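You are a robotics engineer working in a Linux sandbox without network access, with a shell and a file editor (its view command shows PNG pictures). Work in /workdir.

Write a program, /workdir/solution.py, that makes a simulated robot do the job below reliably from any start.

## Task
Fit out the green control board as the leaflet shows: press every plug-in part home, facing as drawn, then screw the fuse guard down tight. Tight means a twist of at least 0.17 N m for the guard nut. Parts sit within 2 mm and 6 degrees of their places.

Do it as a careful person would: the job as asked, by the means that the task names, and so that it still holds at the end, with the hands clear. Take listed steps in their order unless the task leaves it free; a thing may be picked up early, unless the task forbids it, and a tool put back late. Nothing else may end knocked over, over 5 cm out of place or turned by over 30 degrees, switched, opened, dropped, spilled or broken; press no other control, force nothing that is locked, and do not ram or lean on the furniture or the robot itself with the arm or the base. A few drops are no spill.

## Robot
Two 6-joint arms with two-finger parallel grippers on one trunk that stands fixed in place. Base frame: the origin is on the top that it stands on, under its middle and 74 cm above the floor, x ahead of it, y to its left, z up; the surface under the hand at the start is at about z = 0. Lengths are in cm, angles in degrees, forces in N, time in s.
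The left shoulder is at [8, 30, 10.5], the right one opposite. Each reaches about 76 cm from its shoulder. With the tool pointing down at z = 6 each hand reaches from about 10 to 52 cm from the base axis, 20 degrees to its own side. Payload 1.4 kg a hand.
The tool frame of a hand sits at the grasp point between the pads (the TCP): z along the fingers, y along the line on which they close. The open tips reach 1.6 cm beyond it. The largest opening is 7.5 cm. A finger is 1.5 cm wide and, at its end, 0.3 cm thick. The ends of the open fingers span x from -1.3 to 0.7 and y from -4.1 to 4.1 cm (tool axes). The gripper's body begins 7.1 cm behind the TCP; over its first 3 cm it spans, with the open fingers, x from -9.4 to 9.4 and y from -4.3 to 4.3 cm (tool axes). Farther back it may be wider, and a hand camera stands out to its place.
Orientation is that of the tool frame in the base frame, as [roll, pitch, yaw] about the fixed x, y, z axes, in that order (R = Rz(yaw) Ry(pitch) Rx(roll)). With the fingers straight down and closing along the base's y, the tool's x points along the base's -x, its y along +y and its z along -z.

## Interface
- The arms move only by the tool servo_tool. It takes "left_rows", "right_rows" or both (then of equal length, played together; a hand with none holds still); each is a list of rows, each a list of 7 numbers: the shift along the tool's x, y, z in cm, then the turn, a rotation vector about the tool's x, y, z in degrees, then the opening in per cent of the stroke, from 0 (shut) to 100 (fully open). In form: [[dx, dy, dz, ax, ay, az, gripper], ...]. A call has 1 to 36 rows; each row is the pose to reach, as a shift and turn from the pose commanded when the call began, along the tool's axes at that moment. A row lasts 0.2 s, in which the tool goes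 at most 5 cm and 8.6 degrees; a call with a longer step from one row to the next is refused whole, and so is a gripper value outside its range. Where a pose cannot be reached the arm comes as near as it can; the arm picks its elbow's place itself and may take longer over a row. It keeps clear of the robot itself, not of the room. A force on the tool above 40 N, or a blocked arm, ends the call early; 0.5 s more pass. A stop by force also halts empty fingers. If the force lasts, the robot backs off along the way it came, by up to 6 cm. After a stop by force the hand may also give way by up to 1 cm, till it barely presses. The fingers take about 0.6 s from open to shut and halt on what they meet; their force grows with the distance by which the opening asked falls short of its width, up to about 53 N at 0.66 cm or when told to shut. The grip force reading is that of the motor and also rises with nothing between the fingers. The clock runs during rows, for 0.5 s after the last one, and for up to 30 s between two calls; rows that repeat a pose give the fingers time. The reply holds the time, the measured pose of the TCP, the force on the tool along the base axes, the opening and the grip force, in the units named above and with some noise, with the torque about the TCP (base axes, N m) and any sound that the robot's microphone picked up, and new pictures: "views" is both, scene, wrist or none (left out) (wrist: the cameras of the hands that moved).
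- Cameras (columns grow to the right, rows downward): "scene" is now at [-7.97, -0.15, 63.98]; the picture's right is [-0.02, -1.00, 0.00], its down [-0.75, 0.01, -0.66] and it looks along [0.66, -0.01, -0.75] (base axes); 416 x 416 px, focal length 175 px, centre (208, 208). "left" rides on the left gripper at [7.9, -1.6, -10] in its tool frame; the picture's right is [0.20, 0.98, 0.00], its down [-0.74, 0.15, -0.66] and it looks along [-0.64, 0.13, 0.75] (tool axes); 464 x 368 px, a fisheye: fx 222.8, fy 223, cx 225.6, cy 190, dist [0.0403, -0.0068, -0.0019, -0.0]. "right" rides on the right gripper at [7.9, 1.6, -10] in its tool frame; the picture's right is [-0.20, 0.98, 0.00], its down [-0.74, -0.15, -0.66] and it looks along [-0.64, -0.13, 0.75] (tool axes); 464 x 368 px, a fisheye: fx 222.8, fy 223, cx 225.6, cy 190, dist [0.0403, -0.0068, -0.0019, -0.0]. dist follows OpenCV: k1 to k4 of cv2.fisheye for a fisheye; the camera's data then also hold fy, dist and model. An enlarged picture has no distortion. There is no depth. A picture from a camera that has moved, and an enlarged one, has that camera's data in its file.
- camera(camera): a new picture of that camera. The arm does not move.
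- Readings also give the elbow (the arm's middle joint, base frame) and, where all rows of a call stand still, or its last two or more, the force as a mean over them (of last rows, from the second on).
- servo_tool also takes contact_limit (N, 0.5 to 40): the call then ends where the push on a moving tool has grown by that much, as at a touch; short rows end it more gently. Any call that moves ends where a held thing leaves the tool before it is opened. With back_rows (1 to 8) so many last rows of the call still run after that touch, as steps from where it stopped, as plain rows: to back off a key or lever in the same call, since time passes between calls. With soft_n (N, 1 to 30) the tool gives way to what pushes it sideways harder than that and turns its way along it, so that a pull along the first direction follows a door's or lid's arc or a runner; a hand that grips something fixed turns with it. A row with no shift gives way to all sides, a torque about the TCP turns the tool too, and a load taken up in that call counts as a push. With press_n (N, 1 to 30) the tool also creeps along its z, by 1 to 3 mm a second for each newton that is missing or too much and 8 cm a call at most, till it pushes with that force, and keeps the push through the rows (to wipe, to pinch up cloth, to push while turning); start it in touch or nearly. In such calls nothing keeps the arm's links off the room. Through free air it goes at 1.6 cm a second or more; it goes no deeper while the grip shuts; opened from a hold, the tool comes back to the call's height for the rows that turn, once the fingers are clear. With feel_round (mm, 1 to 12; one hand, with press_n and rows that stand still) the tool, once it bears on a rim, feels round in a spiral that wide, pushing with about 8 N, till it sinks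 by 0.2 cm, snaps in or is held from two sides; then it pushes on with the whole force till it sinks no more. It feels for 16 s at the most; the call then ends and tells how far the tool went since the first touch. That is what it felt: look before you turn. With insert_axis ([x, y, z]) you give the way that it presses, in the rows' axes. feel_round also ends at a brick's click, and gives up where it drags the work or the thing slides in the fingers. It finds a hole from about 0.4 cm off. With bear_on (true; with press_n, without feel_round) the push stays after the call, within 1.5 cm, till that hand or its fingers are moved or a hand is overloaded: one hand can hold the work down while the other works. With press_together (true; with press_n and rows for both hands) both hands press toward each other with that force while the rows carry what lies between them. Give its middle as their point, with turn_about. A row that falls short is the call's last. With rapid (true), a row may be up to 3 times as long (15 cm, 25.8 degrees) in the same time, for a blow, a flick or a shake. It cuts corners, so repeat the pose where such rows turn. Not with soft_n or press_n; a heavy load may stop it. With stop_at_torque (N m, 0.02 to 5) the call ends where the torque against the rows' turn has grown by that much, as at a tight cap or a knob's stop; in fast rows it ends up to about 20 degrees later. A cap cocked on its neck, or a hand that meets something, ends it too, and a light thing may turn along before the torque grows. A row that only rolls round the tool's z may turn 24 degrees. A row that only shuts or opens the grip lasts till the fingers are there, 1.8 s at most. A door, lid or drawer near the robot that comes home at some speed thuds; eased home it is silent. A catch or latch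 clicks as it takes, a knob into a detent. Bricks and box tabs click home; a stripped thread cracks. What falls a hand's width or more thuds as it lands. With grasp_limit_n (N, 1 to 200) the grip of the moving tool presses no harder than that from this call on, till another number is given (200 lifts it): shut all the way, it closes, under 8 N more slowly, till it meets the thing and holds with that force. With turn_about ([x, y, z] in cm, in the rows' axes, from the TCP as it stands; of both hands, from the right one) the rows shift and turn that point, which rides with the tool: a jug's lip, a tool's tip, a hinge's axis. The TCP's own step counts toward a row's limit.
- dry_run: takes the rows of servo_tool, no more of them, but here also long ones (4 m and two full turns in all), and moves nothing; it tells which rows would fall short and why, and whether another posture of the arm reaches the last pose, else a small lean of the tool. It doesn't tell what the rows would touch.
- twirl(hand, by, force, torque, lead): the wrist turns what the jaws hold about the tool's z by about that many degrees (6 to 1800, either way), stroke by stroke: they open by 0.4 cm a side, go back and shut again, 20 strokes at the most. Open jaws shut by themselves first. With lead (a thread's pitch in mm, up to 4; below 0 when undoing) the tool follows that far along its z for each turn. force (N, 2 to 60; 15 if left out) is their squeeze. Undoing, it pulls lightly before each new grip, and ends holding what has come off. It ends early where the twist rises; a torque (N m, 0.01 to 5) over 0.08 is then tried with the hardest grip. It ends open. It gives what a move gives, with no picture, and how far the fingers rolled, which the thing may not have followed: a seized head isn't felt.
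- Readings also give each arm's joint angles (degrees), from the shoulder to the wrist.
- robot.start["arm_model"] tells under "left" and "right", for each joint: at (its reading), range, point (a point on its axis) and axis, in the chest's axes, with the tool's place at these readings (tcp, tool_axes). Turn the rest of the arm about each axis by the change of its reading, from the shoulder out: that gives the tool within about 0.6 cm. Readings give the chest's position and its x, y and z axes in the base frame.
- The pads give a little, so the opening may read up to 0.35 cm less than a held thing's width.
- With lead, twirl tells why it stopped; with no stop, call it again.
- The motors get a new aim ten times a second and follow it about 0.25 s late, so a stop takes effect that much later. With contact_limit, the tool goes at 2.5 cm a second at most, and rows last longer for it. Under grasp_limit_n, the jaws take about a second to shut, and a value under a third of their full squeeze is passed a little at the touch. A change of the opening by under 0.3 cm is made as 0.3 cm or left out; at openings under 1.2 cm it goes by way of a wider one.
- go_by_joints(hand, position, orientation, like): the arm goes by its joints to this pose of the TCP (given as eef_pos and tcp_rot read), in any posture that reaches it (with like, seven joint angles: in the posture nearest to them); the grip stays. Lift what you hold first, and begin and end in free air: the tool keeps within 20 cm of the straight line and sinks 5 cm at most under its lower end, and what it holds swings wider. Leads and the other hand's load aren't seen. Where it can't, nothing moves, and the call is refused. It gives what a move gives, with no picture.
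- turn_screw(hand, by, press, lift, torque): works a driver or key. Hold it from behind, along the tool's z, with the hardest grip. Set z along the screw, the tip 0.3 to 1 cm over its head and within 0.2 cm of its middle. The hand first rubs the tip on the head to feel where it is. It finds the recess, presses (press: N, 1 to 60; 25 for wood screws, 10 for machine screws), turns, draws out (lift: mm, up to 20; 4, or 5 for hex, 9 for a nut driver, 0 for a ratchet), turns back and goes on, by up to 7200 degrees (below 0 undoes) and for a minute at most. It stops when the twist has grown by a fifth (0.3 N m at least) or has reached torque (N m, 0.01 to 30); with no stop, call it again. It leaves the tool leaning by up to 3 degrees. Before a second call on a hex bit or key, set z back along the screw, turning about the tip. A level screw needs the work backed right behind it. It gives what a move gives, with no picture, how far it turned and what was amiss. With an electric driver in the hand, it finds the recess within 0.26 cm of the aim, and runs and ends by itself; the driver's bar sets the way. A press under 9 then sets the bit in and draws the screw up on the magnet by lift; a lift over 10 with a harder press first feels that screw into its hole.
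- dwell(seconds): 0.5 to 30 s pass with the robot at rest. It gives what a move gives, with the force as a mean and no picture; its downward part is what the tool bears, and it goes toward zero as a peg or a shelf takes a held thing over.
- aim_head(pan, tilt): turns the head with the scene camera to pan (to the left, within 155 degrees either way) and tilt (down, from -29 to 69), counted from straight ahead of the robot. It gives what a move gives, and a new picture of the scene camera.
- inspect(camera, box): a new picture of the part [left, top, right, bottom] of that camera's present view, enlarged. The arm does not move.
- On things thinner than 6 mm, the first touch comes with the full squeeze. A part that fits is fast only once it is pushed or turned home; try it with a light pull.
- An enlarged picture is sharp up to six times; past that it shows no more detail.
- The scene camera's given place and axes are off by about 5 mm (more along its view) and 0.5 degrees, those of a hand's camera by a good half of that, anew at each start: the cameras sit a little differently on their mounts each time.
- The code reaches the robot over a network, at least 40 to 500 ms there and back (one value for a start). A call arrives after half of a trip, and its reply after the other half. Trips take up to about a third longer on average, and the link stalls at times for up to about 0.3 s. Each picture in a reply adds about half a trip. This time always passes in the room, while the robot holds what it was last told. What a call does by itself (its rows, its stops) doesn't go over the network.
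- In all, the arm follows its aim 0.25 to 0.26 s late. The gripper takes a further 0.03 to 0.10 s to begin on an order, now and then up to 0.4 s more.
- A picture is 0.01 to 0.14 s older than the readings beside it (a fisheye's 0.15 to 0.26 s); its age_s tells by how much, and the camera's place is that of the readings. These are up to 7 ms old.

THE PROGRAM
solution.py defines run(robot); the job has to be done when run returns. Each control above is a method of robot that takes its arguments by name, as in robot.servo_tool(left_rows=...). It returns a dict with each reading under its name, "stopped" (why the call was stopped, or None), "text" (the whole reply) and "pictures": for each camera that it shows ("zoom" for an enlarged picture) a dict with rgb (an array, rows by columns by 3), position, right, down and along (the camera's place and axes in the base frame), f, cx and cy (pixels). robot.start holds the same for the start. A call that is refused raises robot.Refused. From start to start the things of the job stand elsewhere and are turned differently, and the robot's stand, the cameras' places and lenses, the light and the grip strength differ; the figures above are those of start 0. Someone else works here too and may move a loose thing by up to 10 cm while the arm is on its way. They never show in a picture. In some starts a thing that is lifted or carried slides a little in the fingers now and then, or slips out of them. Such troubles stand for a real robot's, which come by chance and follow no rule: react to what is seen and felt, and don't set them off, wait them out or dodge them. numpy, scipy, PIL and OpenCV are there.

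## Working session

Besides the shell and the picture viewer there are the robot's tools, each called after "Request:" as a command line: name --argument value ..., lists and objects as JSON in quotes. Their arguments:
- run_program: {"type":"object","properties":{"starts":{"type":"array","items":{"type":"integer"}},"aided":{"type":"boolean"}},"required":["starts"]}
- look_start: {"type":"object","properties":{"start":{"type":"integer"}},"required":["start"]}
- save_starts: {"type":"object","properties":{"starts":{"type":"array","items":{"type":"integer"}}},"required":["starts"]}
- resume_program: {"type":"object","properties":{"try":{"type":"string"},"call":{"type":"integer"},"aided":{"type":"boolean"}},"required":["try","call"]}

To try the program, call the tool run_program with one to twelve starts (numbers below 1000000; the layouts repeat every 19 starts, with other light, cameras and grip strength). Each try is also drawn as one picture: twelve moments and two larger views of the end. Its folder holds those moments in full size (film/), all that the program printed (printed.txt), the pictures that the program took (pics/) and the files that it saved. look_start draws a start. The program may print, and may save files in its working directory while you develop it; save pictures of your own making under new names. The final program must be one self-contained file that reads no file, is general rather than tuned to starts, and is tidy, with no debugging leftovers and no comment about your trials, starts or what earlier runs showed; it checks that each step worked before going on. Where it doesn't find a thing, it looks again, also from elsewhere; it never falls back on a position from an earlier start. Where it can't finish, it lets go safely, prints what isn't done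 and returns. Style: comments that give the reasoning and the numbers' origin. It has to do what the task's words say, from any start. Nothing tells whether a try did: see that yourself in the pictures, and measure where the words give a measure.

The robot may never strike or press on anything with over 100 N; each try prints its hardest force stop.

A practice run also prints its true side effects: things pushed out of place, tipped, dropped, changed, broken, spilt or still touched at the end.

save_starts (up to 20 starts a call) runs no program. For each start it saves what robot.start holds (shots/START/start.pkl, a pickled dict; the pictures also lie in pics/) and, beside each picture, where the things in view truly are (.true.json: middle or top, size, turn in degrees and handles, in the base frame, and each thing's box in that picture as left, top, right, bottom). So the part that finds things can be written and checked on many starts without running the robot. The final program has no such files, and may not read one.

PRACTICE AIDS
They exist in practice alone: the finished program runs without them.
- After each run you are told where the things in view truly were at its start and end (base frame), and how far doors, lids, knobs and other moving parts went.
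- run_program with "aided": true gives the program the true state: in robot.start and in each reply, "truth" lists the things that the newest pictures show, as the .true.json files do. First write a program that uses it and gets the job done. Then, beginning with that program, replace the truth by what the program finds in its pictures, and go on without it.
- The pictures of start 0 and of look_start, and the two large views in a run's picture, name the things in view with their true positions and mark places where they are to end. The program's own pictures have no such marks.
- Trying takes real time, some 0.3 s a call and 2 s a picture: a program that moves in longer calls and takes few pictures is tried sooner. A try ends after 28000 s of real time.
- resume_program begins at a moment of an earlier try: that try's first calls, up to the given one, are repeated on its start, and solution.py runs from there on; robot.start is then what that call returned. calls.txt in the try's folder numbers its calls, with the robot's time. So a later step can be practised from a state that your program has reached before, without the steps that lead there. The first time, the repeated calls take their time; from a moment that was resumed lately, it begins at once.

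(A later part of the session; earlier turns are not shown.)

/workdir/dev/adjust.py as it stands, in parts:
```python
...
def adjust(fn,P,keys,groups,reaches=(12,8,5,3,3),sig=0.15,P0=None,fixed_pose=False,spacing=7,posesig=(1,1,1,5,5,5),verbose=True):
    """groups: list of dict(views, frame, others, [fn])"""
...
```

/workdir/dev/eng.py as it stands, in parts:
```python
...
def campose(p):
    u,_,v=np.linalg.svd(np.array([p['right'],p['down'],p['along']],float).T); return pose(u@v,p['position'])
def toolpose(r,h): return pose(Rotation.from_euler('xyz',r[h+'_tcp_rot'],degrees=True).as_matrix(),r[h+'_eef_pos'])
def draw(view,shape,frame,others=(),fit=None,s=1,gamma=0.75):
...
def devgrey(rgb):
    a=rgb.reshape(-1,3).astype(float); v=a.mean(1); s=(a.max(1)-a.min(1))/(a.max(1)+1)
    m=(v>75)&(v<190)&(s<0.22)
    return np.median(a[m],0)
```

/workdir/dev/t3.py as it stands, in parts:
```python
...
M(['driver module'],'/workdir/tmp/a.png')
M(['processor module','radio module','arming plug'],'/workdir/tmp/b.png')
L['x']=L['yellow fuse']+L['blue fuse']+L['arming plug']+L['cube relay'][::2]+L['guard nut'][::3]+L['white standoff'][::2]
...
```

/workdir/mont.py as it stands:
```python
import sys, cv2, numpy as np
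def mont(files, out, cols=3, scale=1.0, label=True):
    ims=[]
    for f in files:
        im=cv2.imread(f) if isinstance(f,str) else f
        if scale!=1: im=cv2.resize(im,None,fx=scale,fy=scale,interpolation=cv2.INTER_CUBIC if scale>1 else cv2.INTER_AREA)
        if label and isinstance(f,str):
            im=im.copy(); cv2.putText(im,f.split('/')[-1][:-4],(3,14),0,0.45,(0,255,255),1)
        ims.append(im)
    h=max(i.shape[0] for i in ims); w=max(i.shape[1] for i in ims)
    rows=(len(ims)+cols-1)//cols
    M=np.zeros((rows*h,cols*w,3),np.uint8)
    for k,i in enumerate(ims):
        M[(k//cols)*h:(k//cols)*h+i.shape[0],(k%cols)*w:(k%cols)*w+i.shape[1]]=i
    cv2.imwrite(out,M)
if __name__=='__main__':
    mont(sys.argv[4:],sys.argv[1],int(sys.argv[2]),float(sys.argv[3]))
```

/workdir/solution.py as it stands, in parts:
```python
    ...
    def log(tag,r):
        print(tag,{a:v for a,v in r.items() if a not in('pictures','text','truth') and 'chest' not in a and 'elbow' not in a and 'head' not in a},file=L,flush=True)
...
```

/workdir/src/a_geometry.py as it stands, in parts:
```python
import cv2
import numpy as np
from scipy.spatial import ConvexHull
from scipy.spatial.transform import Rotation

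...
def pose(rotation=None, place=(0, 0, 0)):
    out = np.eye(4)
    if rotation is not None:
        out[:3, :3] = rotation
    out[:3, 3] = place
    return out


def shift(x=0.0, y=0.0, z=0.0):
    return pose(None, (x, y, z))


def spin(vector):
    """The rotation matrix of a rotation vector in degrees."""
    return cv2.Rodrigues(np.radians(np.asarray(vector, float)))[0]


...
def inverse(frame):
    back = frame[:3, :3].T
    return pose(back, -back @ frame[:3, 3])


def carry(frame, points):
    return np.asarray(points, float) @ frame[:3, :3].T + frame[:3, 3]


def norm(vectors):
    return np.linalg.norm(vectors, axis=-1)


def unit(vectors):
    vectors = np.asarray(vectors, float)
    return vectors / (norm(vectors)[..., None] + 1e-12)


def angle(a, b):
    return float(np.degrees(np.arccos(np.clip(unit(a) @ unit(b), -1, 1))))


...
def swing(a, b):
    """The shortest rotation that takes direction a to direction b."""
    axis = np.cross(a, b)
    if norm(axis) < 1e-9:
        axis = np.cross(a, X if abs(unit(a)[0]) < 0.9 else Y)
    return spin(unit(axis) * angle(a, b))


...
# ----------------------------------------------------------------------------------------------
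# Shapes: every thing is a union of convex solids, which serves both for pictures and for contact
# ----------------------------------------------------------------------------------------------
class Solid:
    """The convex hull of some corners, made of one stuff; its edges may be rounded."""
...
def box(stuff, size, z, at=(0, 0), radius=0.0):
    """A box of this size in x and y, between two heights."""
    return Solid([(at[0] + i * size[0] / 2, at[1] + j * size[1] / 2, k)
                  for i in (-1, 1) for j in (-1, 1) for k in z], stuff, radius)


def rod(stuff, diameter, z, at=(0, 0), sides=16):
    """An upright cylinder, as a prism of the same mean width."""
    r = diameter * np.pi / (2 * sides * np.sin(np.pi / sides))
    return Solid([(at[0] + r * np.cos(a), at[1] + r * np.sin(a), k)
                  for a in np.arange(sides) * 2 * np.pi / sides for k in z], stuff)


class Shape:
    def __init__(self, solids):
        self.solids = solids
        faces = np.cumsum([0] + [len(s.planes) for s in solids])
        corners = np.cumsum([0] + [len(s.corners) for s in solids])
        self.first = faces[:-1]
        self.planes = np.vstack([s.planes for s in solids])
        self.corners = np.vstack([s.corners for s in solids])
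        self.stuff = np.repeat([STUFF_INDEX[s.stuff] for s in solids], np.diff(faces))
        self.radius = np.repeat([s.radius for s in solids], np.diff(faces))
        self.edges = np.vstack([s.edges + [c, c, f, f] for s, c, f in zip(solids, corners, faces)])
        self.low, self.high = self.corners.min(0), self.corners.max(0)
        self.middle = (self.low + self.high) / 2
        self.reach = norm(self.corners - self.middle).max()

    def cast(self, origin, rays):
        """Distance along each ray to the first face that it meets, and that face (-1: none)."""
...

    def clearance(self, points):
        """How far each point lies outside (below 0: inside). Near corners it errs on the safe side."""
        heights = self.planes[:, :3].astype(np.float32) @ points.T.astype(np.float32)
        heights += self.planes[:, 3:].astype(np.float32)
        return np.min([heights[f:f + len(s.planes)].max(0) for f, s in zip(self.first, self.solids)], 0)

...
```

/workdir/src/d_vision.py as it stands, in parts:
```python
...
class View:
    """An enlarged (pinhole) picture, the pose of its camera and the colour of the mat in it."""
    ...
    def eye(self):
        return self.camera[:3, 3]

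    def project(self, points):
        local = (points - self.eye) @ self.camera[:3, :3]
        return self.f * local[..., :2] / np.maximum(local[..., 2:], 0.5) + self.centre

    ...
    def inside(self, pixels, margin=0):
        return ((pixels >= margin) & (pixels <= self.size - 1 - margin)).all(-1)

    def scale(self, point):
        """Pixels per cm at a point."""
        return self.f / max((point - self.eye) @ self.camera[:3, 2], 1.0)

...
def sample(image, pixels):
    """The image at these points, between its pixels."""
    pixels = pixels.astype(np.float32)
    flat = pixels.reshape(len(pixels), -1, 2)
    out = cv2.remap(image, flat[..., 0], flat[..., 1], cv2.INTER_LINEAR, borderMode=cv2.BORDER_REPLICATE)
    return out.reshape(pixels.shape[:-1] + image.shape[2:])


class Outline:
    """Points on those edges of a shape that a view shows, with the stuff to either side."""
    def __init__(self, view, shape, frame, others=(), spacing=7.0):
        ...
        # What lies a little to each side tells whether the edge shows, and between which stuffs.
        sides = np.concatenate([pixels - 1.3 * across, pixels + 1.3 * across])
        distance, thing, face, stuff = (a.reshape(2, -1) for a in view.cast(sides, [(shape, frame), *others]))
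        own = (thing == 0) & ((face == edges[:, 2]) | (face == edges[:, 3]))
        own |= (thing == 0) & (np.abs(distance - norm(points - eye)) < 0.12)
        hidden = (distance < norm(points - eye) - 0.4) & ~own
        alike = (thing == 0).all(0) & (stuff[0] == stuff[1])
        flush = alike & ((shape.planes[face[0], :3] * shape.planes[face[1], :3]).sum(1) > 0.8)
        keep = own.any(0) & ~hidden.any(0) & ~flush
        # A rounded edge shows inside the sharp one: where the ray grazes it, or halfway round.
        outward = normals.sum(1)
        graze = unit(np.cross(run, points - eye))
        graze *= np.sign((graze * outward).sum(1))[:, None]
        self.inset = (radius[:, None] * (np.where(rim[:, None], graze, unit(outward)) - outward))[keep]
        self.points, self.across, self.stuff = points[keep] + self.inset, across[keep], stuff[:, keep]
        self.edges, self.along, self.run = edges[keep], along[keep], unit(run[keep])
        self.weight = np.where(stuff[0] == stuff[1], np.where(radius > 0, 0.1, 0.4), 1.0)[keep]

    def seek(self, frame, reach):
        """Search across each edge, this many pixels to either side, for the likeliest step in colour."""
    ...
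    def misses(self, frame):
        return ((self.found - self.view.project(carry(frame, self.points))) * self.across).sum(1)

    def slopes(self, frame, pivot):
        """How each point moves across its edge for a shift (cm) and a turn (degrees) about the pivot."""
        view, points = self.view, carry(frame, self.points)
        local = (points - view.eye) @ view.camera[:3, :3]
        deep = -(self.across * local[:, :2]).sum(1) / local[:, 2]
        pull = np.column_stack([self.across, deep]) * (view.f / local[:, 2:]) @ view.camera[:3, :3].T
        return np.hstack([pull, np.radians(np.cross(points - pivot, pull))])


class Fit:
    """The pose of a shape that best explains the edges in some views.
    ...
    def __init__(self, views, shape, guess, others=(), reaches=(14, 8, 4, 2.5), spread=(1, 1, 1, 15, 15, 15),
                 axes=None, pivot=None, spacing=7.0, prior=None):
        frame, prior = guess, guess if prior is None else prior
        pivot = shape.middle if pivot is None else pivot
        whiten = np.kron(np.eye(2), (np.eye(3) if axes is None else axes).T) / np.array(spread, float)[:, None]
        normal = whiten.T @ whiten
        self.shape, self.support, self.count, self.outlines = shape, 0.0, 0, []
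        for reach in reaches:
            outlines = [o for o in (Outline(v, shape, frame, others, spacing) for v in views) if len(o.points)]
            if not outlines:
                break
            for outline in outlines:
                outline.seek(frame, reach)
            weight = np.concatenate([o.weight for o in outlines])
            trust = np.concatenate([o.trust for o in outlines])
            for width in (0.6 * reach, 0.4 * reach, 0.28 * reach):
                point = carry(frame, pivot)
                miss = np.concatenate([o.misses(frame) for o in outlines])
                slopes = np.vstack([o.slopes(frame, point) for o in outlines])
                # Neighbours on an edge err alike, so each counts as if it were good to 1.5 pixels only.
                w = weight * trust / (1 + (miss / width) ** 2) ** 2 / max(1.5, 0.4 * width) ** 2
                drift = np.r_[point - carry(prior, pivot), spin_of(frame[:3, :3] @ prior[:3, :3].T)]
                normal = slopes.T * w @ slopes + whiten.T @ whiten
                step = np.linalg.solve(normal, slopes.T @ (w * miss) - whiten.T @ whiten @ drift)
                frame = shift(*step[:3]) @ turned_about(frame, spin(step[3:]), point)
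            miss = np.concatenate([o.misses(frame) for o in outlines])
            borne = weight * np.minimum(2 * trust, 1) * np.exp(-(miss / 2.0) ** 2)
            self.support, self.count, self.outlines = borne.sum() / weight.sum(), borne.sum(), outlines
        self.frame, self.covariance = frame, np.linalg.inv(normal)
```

View /workdir/tmp/a.png

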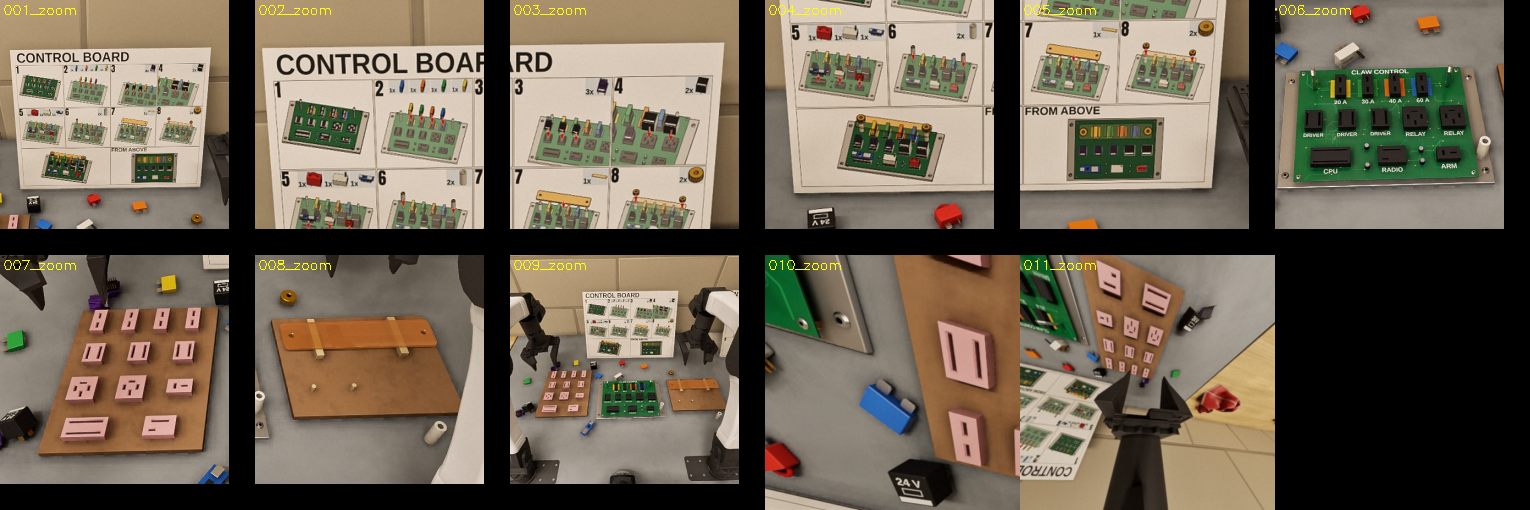

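```bash
cd /workdir; cat > src/b_colours.py <<'E'
# ----------------------------------------------------------------------------------------------
# Colours
# ----------------------------------------------------------------------------------------------

STUFFS = {
    #          hue, its spread, saturation from, to, brightness from, to
    "mat":    (0, None, 0.0, 0.14, 0.45, 1.45),
    "black":  (0, None, 0.0, 0.25, 0.05, 0.55),
    "white":  (0, None, 0.0, 0.22, 0.65, 2.00),
    "steel":  (0, None, 0.0, 0.22, 0.35, 2.10),
    "hole":   (0, None, 0.0, 0.60, 0.05, 1.20),
    "pcb":    (145, 10, 0.25, 0.95, 0.15, 1.20),
    "green":  (128, 8, 0.55, 0.95, 0.35, 1.50),
    "yellow": (52, 4, 0.70, 1.00, 0.50, 2.00),
    "orange": (26, 5, 0.75, 1.00, 0.50, 2.10),
    "blue":   (214, 6, 0.55, 0.95, 0.30, 1.80),
    "red":    (2, 5, 0.62, 0.95, 0.45, 2.00),
    "purple": (276, 10, 0.45, 0.90, 0.15, 1.30),
    "brass":  (42, 6, 0.55, 0.95, 0.20, 1.70),
    "wood":   (30, 4, 0.35, 0.62, 0.35, 1.50),
    "pink":   (355, 12, 0.12, 0.40, 0.60, 1.90),
    "amber":  (30, 4, 0.55, 0.80, 0.70, 1.80),
    "pins":   (42, 6, 0.55, 0.95, 0.20, 1.70),
    "print":  (0, None, 0.0, 0.22, 0.10, 2.00),
}
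STUFF_INDEX = {name: i for i, name in enumerate(STUFFS)}
STUFF_TABLE = np.array([[1e4 if v is None else v for v in row] for row in STUFFS.values()], np.float32)
# A row of pins or a line of print lets what is behind it show, and has no sharp outline.
PATCHY = np.isin(list(STUFFS), ["pins", "print"])


def tint(rgb):
    """Hue, saturation and brightness of colours that are scaled so that the mat is (1, 1, 1)."""
    high, low = rgb.max(-1), rgb.min(-1)
    hue = cv2.cvtColor(rgb.reshape(-1, 1, 3), cv2.COLOR_RGB2HSV)[..., 0].reshape(high.shape)
    return hue, (high - low) / (high + 0.06), high + 0.02


def likeness(tints, stuff):
    """How well the colours go with one stuff, or an array of stuffs: 0 at best, else below."""
    hue, saturation, brightness = tints
    mean, spread, pale, rich, dark, bright = np.moveaxis(STUFF_TABLE[stuff], -1, 0)
    grain = 0.025 / brightness
    off = (hue - mean + 180) % 360 - 180
    miss = off ** 2 / (spread ** 2 + (50 * grain / (saturation + 0.02)) ** 2)
    miss += (saturation - np.clip(saturation, pale, rich)) ** 2 / (0.035 ** 2 + grain ** 2)
    miss += (np.log(brightness / np.clip(brightness, dark, bright)) / 0.13) ** 2
    return -0.5 * miss


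def evidence(rgb):
    """For each stuff and colour, from -1 to 1: is this that stuff rather than what things lie on?"""
    tints = tint(rgb)
    like = np.exp([likeness(tints, i) for i in range(len(STUFFS))])
    ground = like[[STUFF_INDEX[s] for s in ("mat", "wood", "pink", "pcb")]].max(0)
    out = like * (2 - ground) - 1
    out[PATCHY] = np.maximum(out[PATCHY], -0.1)
    return out
E
cat > dev/models0.py <<'E'
from eng import *
PB=dict(pw=22,ph=16.4,pz=1.44,lw=26,lh=17.2,lz=.6,sz=2.4,fy=5,f0=-5.4,f1=-1.8,f2=1.8,f3=5.4,fw=1.4,fh=3.3,mw=2.62,mh=2.82,my=5,
 dy=-0.2,d0=-8.8,d1=-4.6,d2=-.4,dw=2.2,dh=2.6,r0=4.0,r1=8.8,ry=-.2,rw=3.0,cy=-5.4,cx=-6.6,cw=4.8,ch=2.2,ax=.8,aw=3.4,ah=2.2,gx=7.6,gw=2.8,gh=1.6,
 sx=8.72,sy=5,sd=.6,st=6.0,sm=5.0,k0=-2.2,k1=4.4,k2=-4.0,k3=-6.6,k4=-4.6,k5=-6.2,kd=.54,kz=2.14)
def board(p):
    g=lambda k:p[k]; z=(p['pz'],p['sz'])
    S=[box('steel',(p['lw'],p['lh']),(0,p['lz']),radius=.1),box('pcb',(p['pw'],p['ph']),(p['pz']-.16,p['pz']))]
    for k,c in zip(('f0','f1','f2','f3'),('yellow','green','orange','blue')):
        S+=[box('black',(p['fw'],p['fh']),z,(p[k],p['fy'])),box(c,(p['mw'],p['mh']),(p['pz'],p['pz']+.01),(p[k],p['my']))]
    S+=[box('black',(p['dw'],p['dh']),z,(p[k],p['dy'])) for k in('d0','d1','d2')]
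    S+=[box('black',(p['rw'],p['rw']),z,(p[k],p['ry'])) for k in('r0','r1')]
    S+=[box('black',(p[w],p[h]),z,(p[x],p['cy'])) for x,w,h in(('cx','cw','ch'),('ax','aw','ah'),('gx','gw','gh'))]
    for s in(-1,1): S+=[rod('steel',p['sd'],(p['sm'],p['st']),(s*p['sx'],p['sy']),12)]
    return Shape(S)
PF=dict(x0=.6,x1=-.35,zt=1.6,t0=.3,xa=.65,xb=-1.9,zm=-.9,t1=.6,g1=.08,xc=.7,xd=-5.5,zb=-6.5,t2=2.2,g2=.3)
def fingers(p,w):
    S=[]
    for s in(-1,1):
        ring=lambda xa,xb,z,g,t:[(x,s*(w/2+y),z) for x in(xa,xb) for y in(g,t)]
        a=ring(p['x0'],p['x1'],p['zt'],0,p['t0']); b=ring(p['xa'],p['xb'],p['zm'],p['g1'],p['t1']); c=ring(p['xc'],p['xd'],p['zb'],p['g2'],p['t2'])
        S+=[Solid(a+b,'black'),Solid(b+c,'black')]
    return Shape(S)
def fuse(p,c='yellow'):
    return Shape([box(c,(p['w'],p['l']),(0,p['h']),radius=.12)]+[box('steel',(.08,p['bw']),(-p['bl'],0),(0,s*p['by'])) for s in(-1,1)])
def driver(p):
    return Shape([box('black',(p['hw'],p['hl']),(0,p['hz'])),box('purple',(p['w'],p['l']),(p['hz'],p['pz'])),box('purple',(p['sw'],p['sl']),(p['pz'],p['sz']),(0,p['sy'])),
      box('white',(p['ww'],p['wl']),(p['pz'],p['wz']),(0,p['wy']),.05)]+[box('pins',(.08,p['bw']),(-p['bl'],0),(s*p['bx'],0)) for s in(-1,1)])
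def relay(p):
    h=p['h']; z=(-p['bl'],0)
    return Shape([box('black',(p['w'],p['w']),(0,h),radius=.12),box('white',(p['sw'],p['sl']),(h,h+.01),(0,p['sy'])),box('print',(2.0,1.4),(h,h+.01),(0,.25)),
      box('brass',(p['bw'],.08),z,(0,p['b0'])),box('brass',(.08,p['bw']),z,(0,p['b1']))]+[box('brass',(.08,p['bw']),z,(s*p['bx'],p['b2'])) for s in(-1,1)])
def cpu(p):
    z=p['pz']
    return Shape([box('black',(p['hw'],p['hl']),(0,p['hz'])),box('blue',(p['w'],p['l']),(p['hz'],z),(p['px'],0)),box('steel',(p['sw'],p['sl']),(z,p['sz']),(p['sx'],0),.04),
      box('black',(p['cw'],p['cw']),(z,p['cz']),(p['cx'],0)),box('steel',(p['uw'],p['ul']),(z,p['uz']),(p['ux'],0),.1)]+[box('pins',(p['bw'],.08),(-p['bl'],0),(0,s*p['by'])) for s in(-1,1)])
def radio(p):
    return Shape([box('white',(p['w'],p['l']),(0,p['h']),radius=.14),rod('black',p['ad'],(p['h'],p['az']),(p['ax'],p['ay']),12),
      box('pins',(p['bw'],.08),(-p['bl'],0),(0,p['by'])),box('pins',(.55,.08),(-p['bl'],0),(p['cx'],p['cy']))])
def plug(p):
    h=p['h']; z=(-p['bl'],0); R=p['R']; r=p['r']
    ring=lambda a:[((R+r*np.cos(b))*np.cos(a),r*np.sin(b),p['lz']+(R+r*np.cos(b))*np.sin(a)) for b in np.arange(6)*np.pi/3]
    A=np.radians([0,45,90,135,180])
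    return Shape([box('red',(p['w'],p['l']),(0,h),radius=.14),box('steel',(.08,p['bw']),z,(p['b0'],0)),box('steel',(p['bw'],.08),z,(p['b1'],0))]+[Solid(ring(a)+ring(b),'red') for a,b in zip(A,A[1:])])
def nut(p): return Shape([rod('brass',p['d'],(0,p['h']),sides=20),rod('hole',p['b'],(-.01,p['h']+.01),sides=12)])
def standoff(p): return Shape([rod('white',p['d'],(0,p['h']),sides=16),rod('hole',p['b'],(-.01,p['h']+.01),sides=12)])
PP=dict(fuse=dict(w=.9,l=2.9,h=2.05,bw=.8,bl=.85,by=.82),
 driver=dict(hw=1.75,hl=2.2,hz=.45,w=2,l=2.6,pz=.61,sw=1.5,sl=1.6,sz=1.85,sy=.2,ww=1.3,wl=.4,wz=.85,wy=-.95,bw=2.0,bl=.85,bx=.76),
 relay=dict(w=2.8,h=2.45,sw=2.5,sl=.42,sy=-1.1,bw=.7,bl=.85,b0=.85,b1=-.8,bx=.85,b2=0),
 cpu=dict(hw=4.3,hl=1.85,hz=.65,w=5.5,l=2.2,pz=.81,px=0,sw=2,sl=1.6,sz=1.2,sx=1.1,cw=.7,cz=.92,cx=-.7,uw=1.1,ul=1,uz=1.35,ux=-2.4,bw=4,bl=.85,by=.76),
 radio=dict(w=3.4,l=2.2,h=1.5,ad=.45,az=2.95,ax=1.3,ay=.6,bw=2,bl=.85,by=.5,cx=-.8,cy=-.6),
 plug=dict(w=2.6,l=1.4,h=1.75,R=.72,r=.2,lz=1.73,bw=.65,bl=.85,b0=-.6,b1=.55),
 nut=dict(d=2.3,h=1.5,b=.7),standoff=dict(d=1.3,h=3.4,b=.66))
if os.path.exists('/workdir/tmp/PP.pkl'):
    for k,v in pickle.load(open('/workdir/tmp/PP.pkl','rb')).items(): PP[k].update(v)
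FN=dict(fuse=fuse,driver=driver,relay=relay,cpu=cpu,radio=radio,plug=plug,nut=nut,standoff=standoff)
NAMES={'driver module':'driver','cube relay':'relay','processor module':'cpu','radio module':'radio','arming plug':'plug','guard nut':'nut','white standoff':'standoff'}
import functools
@functools.lru_cache(None)
def fn_of(name):
    if 'fuse' in name: c=name.split()[0]; return 'fuse',(lambda p:fuse(p,c))
    return NAMES[name],FN[NAMES[name]]
@functools.lru_cache(None)
def shape_of(name):
    k,f=fn_of(name); return f(PP[k])
E
cat >> src/d_vision.py <<'E'


def grid(count, step):
    """A square of points about 0, as rows by columns by (x, y)."""
    line = (np.arange(count) - (count - 1) / 2) * step
    return np.stack(np.meshgrid(line, line), -1)


def edge_field(image, contrast):
    """Each edge as (cos, sin) of twice its direction, so that crossing edges cancel."""
    gx, gy = (cv2.Sobel(image, cv2.CV_32F, *d, scale=1 / 8) for d in ((1, 0), (0, 1)))
    strength = (gx * gx + gy * gy).sum(-1, keepdims=True)
    return np.stack([(gx * gx - gy * gy).sum(-1), 2 * (gx * gy).sum(-1)], -1) / (strength + contrast ** 2)


class Gallery:
    """Coarse pictures of a shape from all round, to find its pose where nothing is known of it."""

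    CELL, FINE, SIDES, ROLLS = 0.2, 3, 200, 24

    def __init__(self, shape):
        self.shape, self.stuffs = shape, np.unique(shape.stuff)
        self.cells = int(2 * shape.reach / self.CELL) + 1
        k = np.arange(self.SIDES) + 0.5
        height, around = 1 - 2 * k / self.SIDES, k * np.pi * (3 - np.sqrt(5))
        flat = np.sqrt(1 - height ** 2)
        self.cameras = [swing(Z, d) for d in np.c_[flat * np.cos(around), flat * np.sin(around), height]]
        size = self.cells * self.FINE
        rays = unit(np.dstack([grid(size, self.CELL / self.FINE), np.full((size, size), 18.0)]).reshape(-1, 3))
        pictures = []
        for camera in self.cameras:
            face = shape.cast(shape.middle - 18.0 * camera[:, 2], rays @ camera.T)[1].reshape(size, size)
            cover = ((shape.stuff[face][..., None] == self.stuffs) & (face >= 0)[..., None]).astype(np.float32)
            sharp = cover[..., ~PATCHY[self.stuffs]]
            shading = (0.15 * shape.planes[face, :3] * sharp.sum(-1, keepdims=True)).astype(np.float32)
            edges = edge_field(cv2.GaussianBlur(np.dstack([sharp, shading]), (0, 0), 0.8), 0.12)
            pictures.append(self.shrunk(np.dstack([cover, edges])).ravel())
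        self.pictures = np.array(pictures)

    def shrunk(self, image):
        size = len(image) // self.FINE
        return image.reshape(size, self.FINE, size, self.FINE, -1).mean((1, 3))

    def guesses(self, view, place, span, hiding=(), count=12):
        """The best few distinct poses, with the shape's middle within span of a place."""
        camera = swing(view.camera[:3, 2], place - view.eye) @ view.camera[:3, :3]
        stride, steps = 1, int(span / self.CELL)
        if steps > 5:
            stride, steps = 2, steps // 2
        size = (self.cells + 2 * steps * stride) * self.FINE
        pitch, wide = self.CELL / self.FINE, int(size * 1.42) // 2 * 2
        pixels = view.project(place + grid(wide, pitch) @ camera[:, :2].T)
        blur = max(0.4 * pitch * view.scale(place), 0.1)
        rgb = sample(cv2.GaussianBlur(view.rgb, (0, 0), blur), pixels)
        clear = view.inside(pixels, 2)
        if hiding:
            few = pixels[::2, ::2].reshape(-1, 2)
            hidden = (view.cast(few, hiding)[0] < norm(place - view.eye)).reshape(wide // 2, -1)
            clear &= cv2.dilate(np.kron(hidden, np.ones((2, 2))), np.ones((5, 5))) == 0
        edges = edge_field(np.sqrt(rgb + 0.03), 0.025)
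        field = np.dstack([*evidence(rgb)[self.stuffs], EDGE_WORTH * edges]) * clear[..., None]
        field = [np.ascontiguousarray(f, np.float32) for f in np.moveaxis(field, -1, 0)]
        found = []
        for roll in np.arange(self.ROLLS) * 360 / self.ROLLS:
            points = grid(size, 1) @ spin(roll * Z)[:2, :2].T + (wide - 1) / 2
            turned = self.shrunk(np.dstack([sample(f, points) for f in field]))
            turned[..., -2:] = turned[..., -2:] @ spin(2 * roll * Z)[:2, :2]
            windows = sliding_window_view(turned, (self.cells, self.cells), (0, 1))[::stride, ::stride]
            scores = self.pictures @ np.moveaxis(windows, 2, -1).reshape(-1, self.pictures.shape[1]).T
            offsets = grid(2 * steps + 1, stride * self.CELL).reshape(-1, 2)[scores.argmax(1)]
            found += [(score, side, roll, offset) for side, (score, offset) in enumerate(zip(scores.max(1), offsets))]
        frames = []
        for _, side, roll, offset in sorted(found, key=lambda f: -f[0])[:40 * count]:
            rolled = camera @ spin(roll * Z)
            frame = pose(rolled @ self.cameras[side].T, place + rolled[:, :2] @ offset) @ shift(*-self.shape.middle)
            if all(self.shape.differ(frame, other) > 24 for other in frames):
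                frames.append(frame)
                if len(frames) == count:
                    break
        return frames


EDGE_WORTH = 3.0


def merit(views, shape, frame, others=()):
    """How much speaks for a pose: the area that has its colours and the edges that show, less the rest."""
    total, middle = 0.0, carry(frame, shape.middle)
    for view in views:
        axes = swing(view.camera[:3, 2], middle - view.eye) @ view.camera[:3, :2]
        pixels = view.project(middle + grid(int(shape.reach / 0.04), 0.08).reshape(-1, 2) @ axes.T)
        pixels = pixels[view.inside(pixels, 2)]
        _, thing, _, stuff = view.cast(pixels, [(shape, frame), *others])
        if (thing == 0).any():
            own = evidence(sample(view.rgb, pixels[thing == 0]))
            total += 0.08 ** 2 * own[stuff[thing == 0], np.arange(own.shape[1])].sum()
        outline = Outline(view, shape, frame, others, 0.08 * view.scale(middle))
        if len(outline.points):
            outline.seek(frame, 3)
            total += 0.08 * 0.3 * (outline.weight * (outline.borne(frame) - 0.3)).sum()
    return total
E
python3 - <<'E'
import re
s=open('/workdir/src/d_vision.py').read()
s=s.replace("""    def slopes(self, frame, pivot):""","""    def borne(self, frame):
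        \"\"\"From 0 to 1: how well the picture bears each point out.\"\"\"
        return np.minimum(2 * self.trust, 1) * np.exp(-(self.misses(frame) / 2.0) ** 2)

    def slopes(self, frame, pivot):""")
s=s.replace("""            miss = np.concatenate([o.misses(frame) for o in outlines])
            borne = weight * np.minimum(2 * trust, 1) * np.exp(-(miss / 2.0) ** 2)
""","""            borne = weight * np.concatenate([o.borne(frame) for o in outlines])
""")
s=s.replace("keep = own.any(0) & ~hidden.any(0) & ~flush","keep = own.any(0) & ~hidden.any(0) & ~flush & ~PATCHY[shape.stuff[edges[:, 2]]]")
s=s.replace("""        self.points, self.across, self.stuff = points[keep] + self.inset, across[keep], stuff[:, keep]
""","""        self.points, self.across = points[keep] + self.inset, across[keep]
        self.stuff = np.where(PATCHY[stuff], -1, stuff)[:, keep]
""")
s=s.replace("""        self.weight = np.where(stuff[0] == stuff[1], np.where(radius > 0, 0.1, 0.4), 1.0)[keep]
""","""        self.weight = np.where(stuff[0] == stuff[1], np.where(radius > 0, 0.25, 0.4), 1.0)[keep]
        self.weight[(PATCHY[stuff] & (stuff >= 0)).any(0)[keep]] *= 0.3
""")
open('/workdir/src/d_vision.py','w').write(s)
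s=open('/workdir/src/a_geometry.py').read()
s=s.replace("import numpy as np\n","import numpy as np\nfrom numpy.lib.stride_tricks import sliding_window_view\n")
s=s.replace("""    def __init__(self, solids):
        self.solids = solids
""","""    def __init__(self, solids, alike=()):
        \"\"\"alike: the turns about its middle that leave it as it is, or "round" for a ring or tube.\"\"\"
        self.solids, self.alike = solids, alike
""")
s=s.replace("""    def clearance(self, points):""","""    def differ(self, a, b):
        \"\"\"The angle between two poses, as far as it shows.\"\"\"
        if self.alike == "round":
            return 90 - abs(90 - angle(a[:3, 2], b[:3, 2]))
        traces = [np.trace(a[:3, :3].T @ b[:3, :3] @ r) for r in (np.eye(3), *self.alike)]
        return np.degrees(np.arccos(np.clip((max(traces) - 1) / 2, -1, 1)))

    def clearance(self, points):""")
open('/workdir/src/a_geometry.py','w').write(s)
s=open('/workdir/dev/models0.py').read()
s=s.replace("(0,s*p['by'])) for s in(-1,1)])\ndef driver","(0,s*p['by'])) for s in(-1,1)],[spin(180*Z)])\ndef driver").replace("sides=12)])","sides=12)],'round')")
open('/workdir/dev/models0.py','w').write(s)
E
cat > dev/t4.py <<'E'
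from models0 import *
GAL={}
out=[]; ims=[]
for k in (0,1,12):
  st=pickle.load(open(f'/workdir/shots/{k}/start.pkl','rb'))
  for f in sorted(glob.glob(f'/workdir/runs/006_start{k}/p*.pkl')):
    p=pickle.load(open(f,'rb')); h=p['cam']; name=p['tag']; S=shape_of(name)
    v=View(p,campose(p),devgrey(st['pictures'][h]['rgb']))
    C=inverse(toolpose(st,h))@campose(st['pictures'][h]); oth=[(fingers(PF,7.5),v.camera@inverse(C))]
    if out and np.abs(out[-1]['views'][0].camera-v.camera).max()<.05: continue
    cands=[np.array(t['centre']) for t in p['read'].get('truth',[]) if t['name']==name]
    ray=v.rays([232,232]); 
    d=min(cands,key=lambda c:angle(c-v.eye,ray)) if cands else v.eye+ray*15
    place=v.eye+ray*norm(d-v.eye)
    if norm(place-v.eye)>22: continue
    t=time.time()
    if name not in GAL: GAL[name]=Gallery(S)
    t1=time.time(); Gs=GAL[name].guesses(v,place,2.0,oth,count=8); t2=time.time()
    sc=v.scale(place)
    Fs=[Fit([v],S,g,oth,reaches=(.3*sc,.18*sc,.1*sc,3),spread=(1.5,1.5,1.5,20,20,20),spacing=.15*sc) for g in Gs]; t3=time.time()
    ms=np.array([merit([v],S,F.frame,oth) for F in Fs]); t4=time.time(); b=ms.argmax(); F=Fs[b]
    print(f[22:],name[:8],'rank',b,'sup %.2f'%F.support,np.round(np.sort(ms)[::-1][:3],1),'t %.2f %.2f %.2f %.2f'%(t1-t,t2-t1,t3-t2,t4-t3)) if len(out)%6==0 else 0
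    out.append(dict(views=[v],frame=F.frame,others=oth,name=name,file=f,support=F.support))
    im=draw(v,S,F.frame,oth); cv2.putText(im,'%d %.2f %.1f'%(len(out)-1,F.support,ms[b]),(4,28),0,1,(255,0,0),2); ims.append(im)
pickle.dump(out,open('/workdir/tmp/partviews.pkl','wb'))
print(len(ims))
mont(ims[:35],'/workdir/tmp/a.png',7,.58); mont(ims[35:],'/workdir/tmp/b.png',7,.58)
E
cd dev; time python3 t4.py
```

```text
t0/p001.pkl white st rank 0 sup 0.84 [2.6 1.7 1.4] t 0.19 0.08 0.07 0.03
t0/p008.pkl orange f rank 3 sup 0.72 [4.9 4.3 4.2] t 0.00 0.07 0.08 0.04
t0/p015.pkl driver m rank 0 sup 0.84 [6.1 5.2 4.1] t 0.00 0.09 0.12 0.08
t0/p021.pkl cube rel rank 0 sup 0.49 [9.2 7.7 7.2] t 0.00 0.11 0.11 0.05
t0/p032.pkl guard nu rank 0 sup 0.64 [1.3 0.6 0.6] t 0.00 0.07 0.08 0.03
t1/p005.pkl driver m rank 2 sup 0.67 [5.  4.8 4.6] t 0.00 0.08 0.11 0.04
t1/p017.pkl cube rel rank 0 sup 0.63 [10.1  8.9  8.4] t 0.00 0.12 0.12 0.05
t1/p024.pkl radio mo rank 3 sup 0.84 [2.6 2.4 1.2] t 0.00 0.10 0.08 0.04
t1/p031.pkl guard nu rank 2 sup 0.37 [ 0.3 -0.3 -0.3] t 0.00 0.06 0.07 0.02
t12/p004.pkl driver m rank 4 sup 0.64 [4.4 4.  4. ] t 0.00 0.08 0.10 0.04
t12/p010.pkl processo rank 0 sup 0.57 [6.5 6.2 3.9] t 0.00 0.17 0.13 0.07
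t12/p016.pkl arming p rank 2 sup 0.50 [5.8 5.7 5.4] t 0.00 0.06 0.10 0.04
69
real	0m24.289s
user	0m22.296s
sys	0m1.304s
```

View /workdir/tmp/a.png

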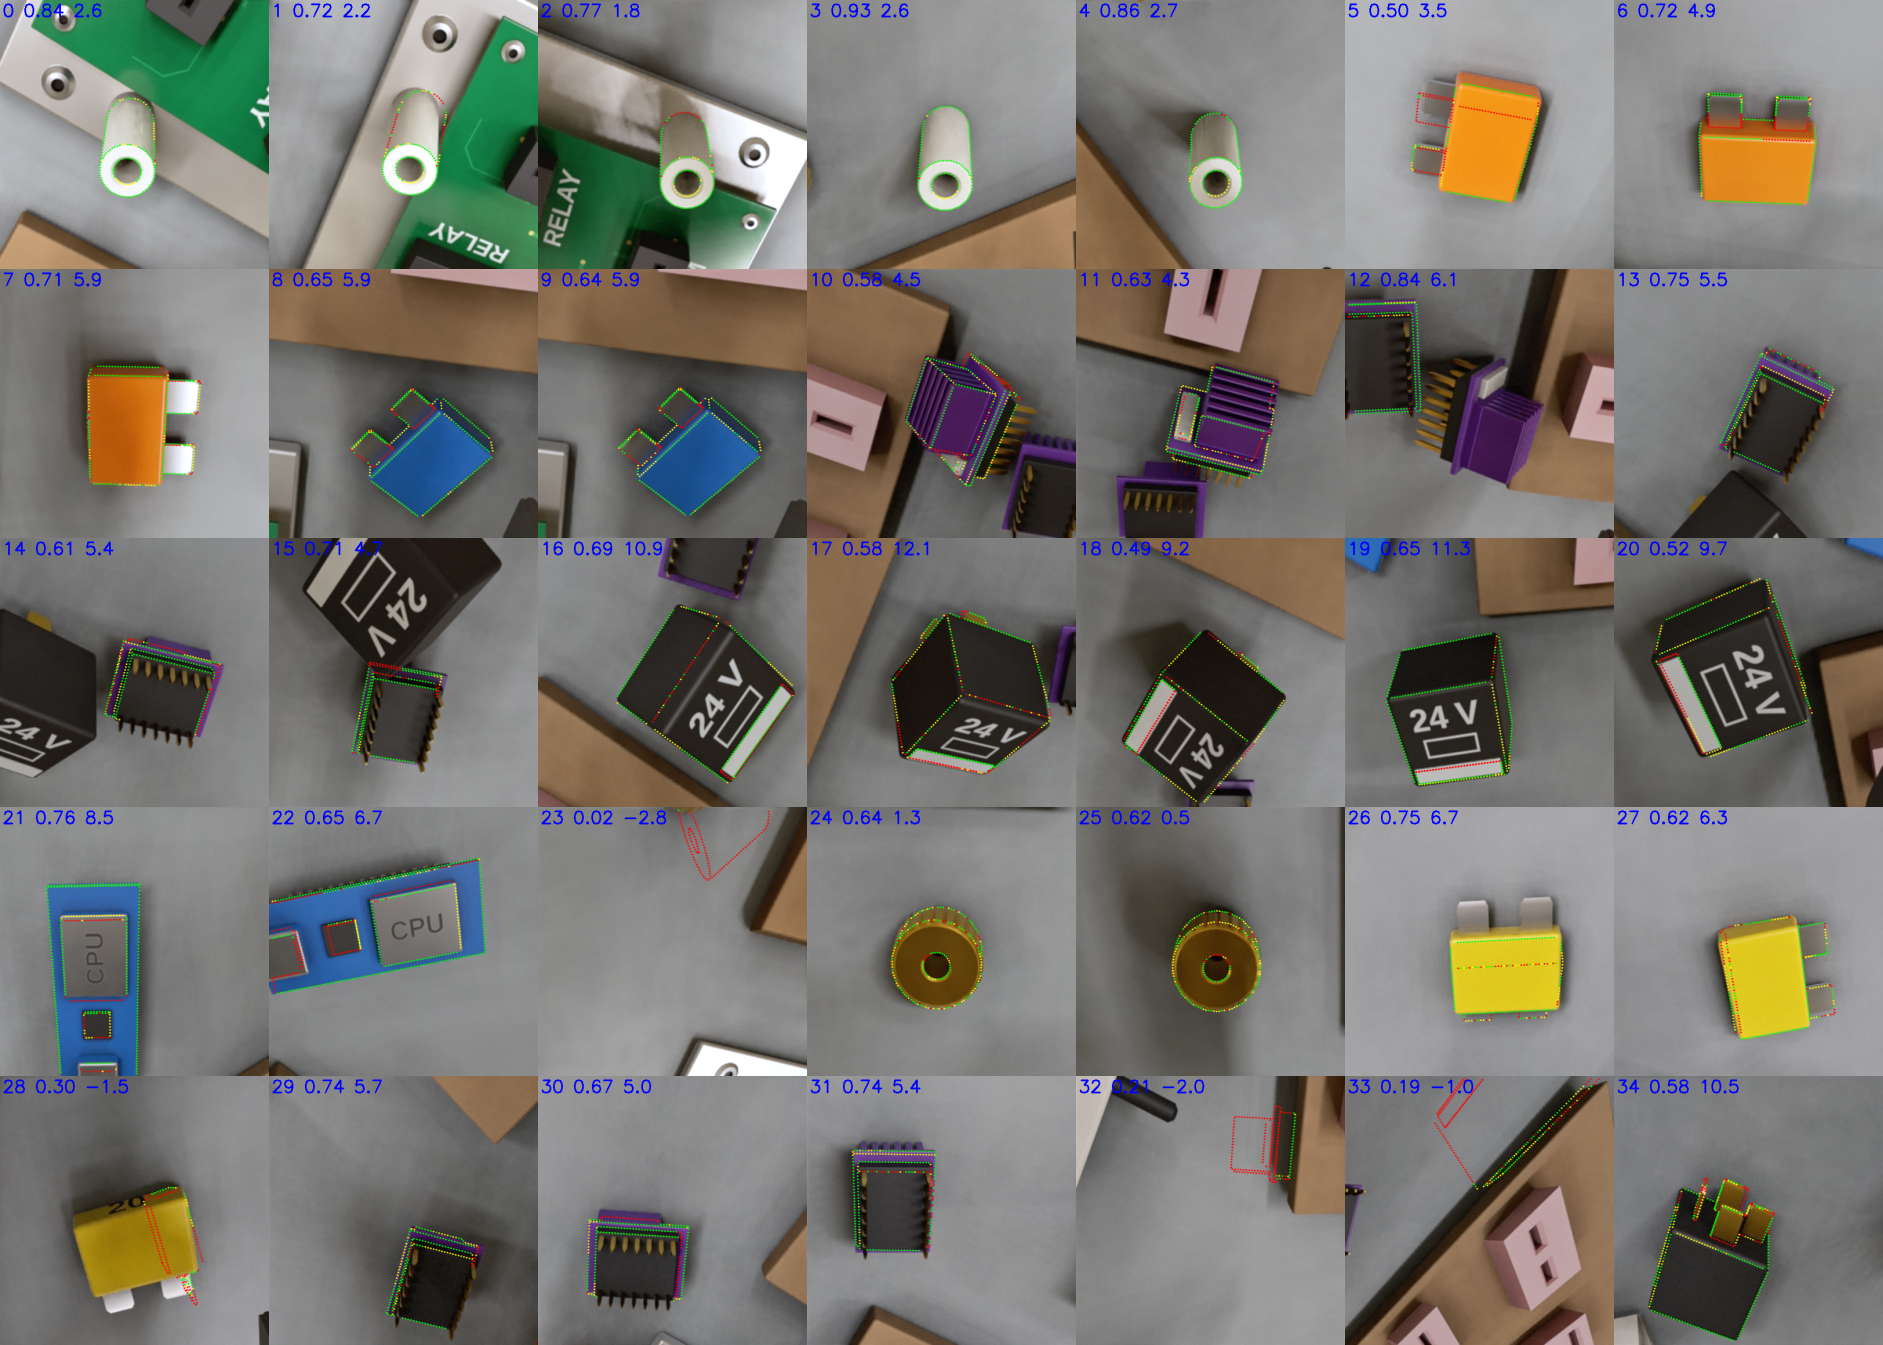

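View /workdir/tmp/b.png

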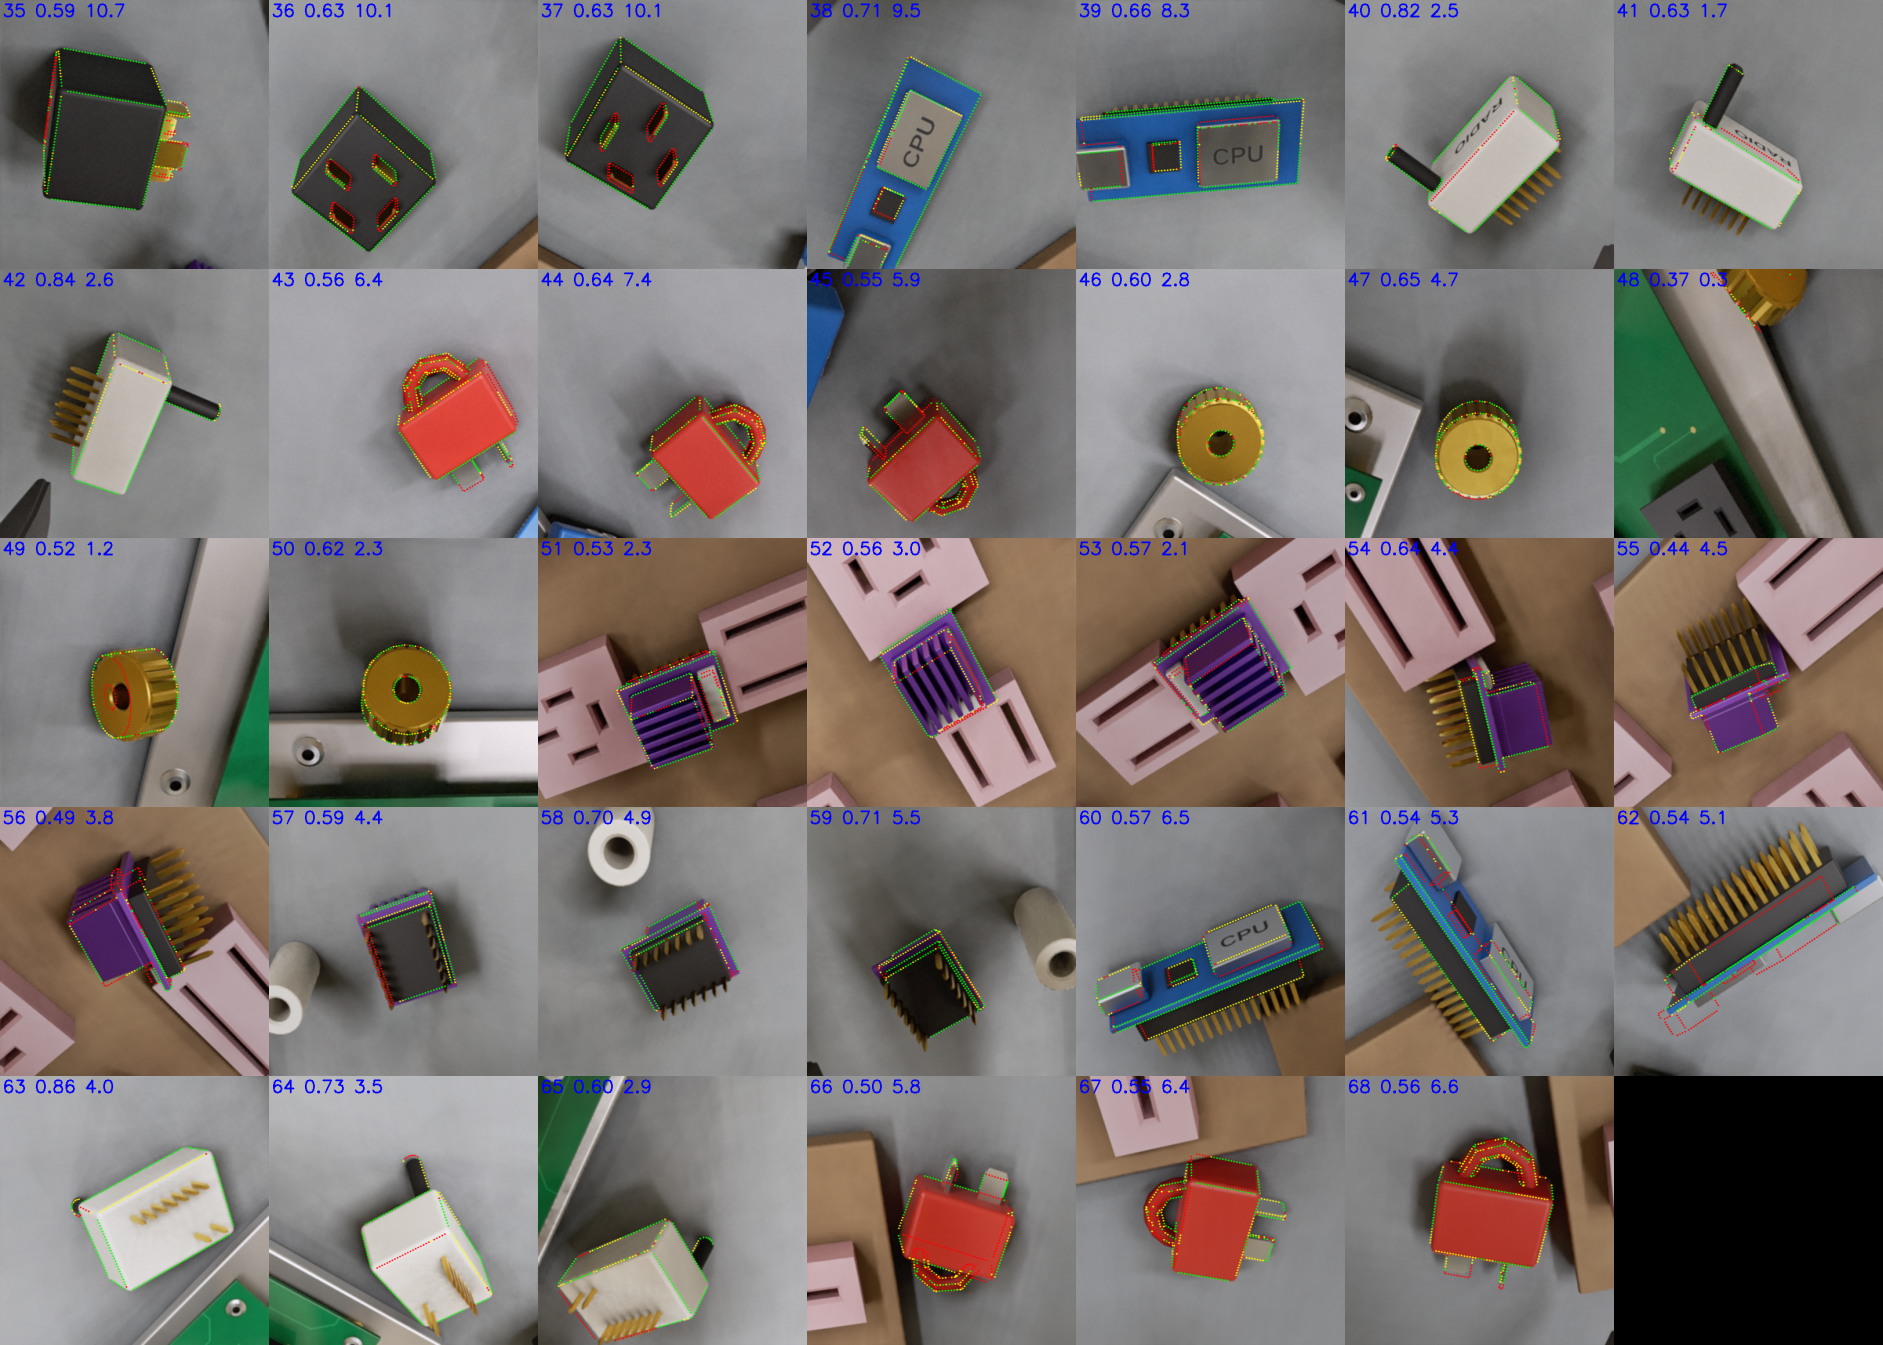

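```bash
cd /workdir/dev; cat > t5.py <<'E'
from models0 import *
from adjust import adjust
G=pickle.load(open('/workdir/tmp/partviews.pkl','rb'))
bad=[int(x) for x in sys.argv[1:]]
fix=dict(fuse=['w','l'],driver=['w','l','bw','bl','bx'],relay=['w'],cpu=['l','bw','bl','by'],radio=['w','l','bw','bl','by','cx','cy'],plug=['w','l'],nut=['d','h'],standoff=['d','h'])
for k in PP:
    gs=[dict(g,fn=fn_of(g['name'])[1]) for i,g in enumerate(G) if i not in bad and fn_of(g['name'])[0]==k]
    print('==',k,len(gs)); keys=[x for x in PP[k] if x not in fix[k]]
    P=adjust(FN[k],PP[k],keys,gs,reaches=(12,10,8,6,4),sig=.15,posesig=(1,1,1,15,15,15),verbose=False)
    PP[k]=adjust(FN[k],P,keys,gs,reaches=(4,),sig=.15,P0=PP[k],posesig=(1,1,1,15,15,15))
pickle.dump(PP,open('/workdir/tmp/PP.pkl','wb'))
E
python3 t5.py 1 5 23 26 27 28 32 33 48 49 62 66 43; python3 t4.py >/dev/null
```

```text
== fuse 4
reach 4 support 0.732
h=2.116(12) bw=0.809(9) bl=0.809(10) by=0.823(5)
== driver 18
reach 4 support 0.726
hw=1.820(7) hl=2.107(5) hz=0.378(7) pz=0.553(9) sw=1.595(9) sl=1.695(7) sz=1.834(12) sy=0.252(5) ww=1.466(16) wl=0.475(9) wz=0.713(13) wy=-0.981(6)
== relay 9
reach 4 support 0.848
h=2.506(8) sw=2.462(12) sl=0.493(4) sy=-1.001(4) bw=0.645(9) bl=0.794(9) b0=0.800(9) b1=-0.862(11) bx=0.848(5) b2=-0.002(9)
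== cpu 6
reach 4 support 0.779
hw=4.355(26) hl=1.847(27) hz=0.689(12) w=5.568(21) pz=0.856(13) px=0.012(11) sw=1.995(8) sl=1.611(7) sz=1.190(14) sx=1.204(12) cw=0.805(6) cz=0.957(16) cx=-0.692(12) uw=1.254(19) ul=1.082(15) uz=1.418(18) ux=-2.256(15)
== radio 6
reach 4 support 0.869
h=1.500(8) ad=0.429(6) az=2.942(15) ax=1.240(9) ay=0.675(14)
== plug 4
reach 4 support 0.657
h=1.770(8) R=0.734(7) r=0.235(4) lz=1.794(10) bw=0.635(17) bl=0.827(12) b0=-0.593(11) b1=0.597(11)
== nut 5
reach 4 support 0.635
b=0.687(9)
== standoff 4
reach 4 support 0.874
b=0.634(7)
```

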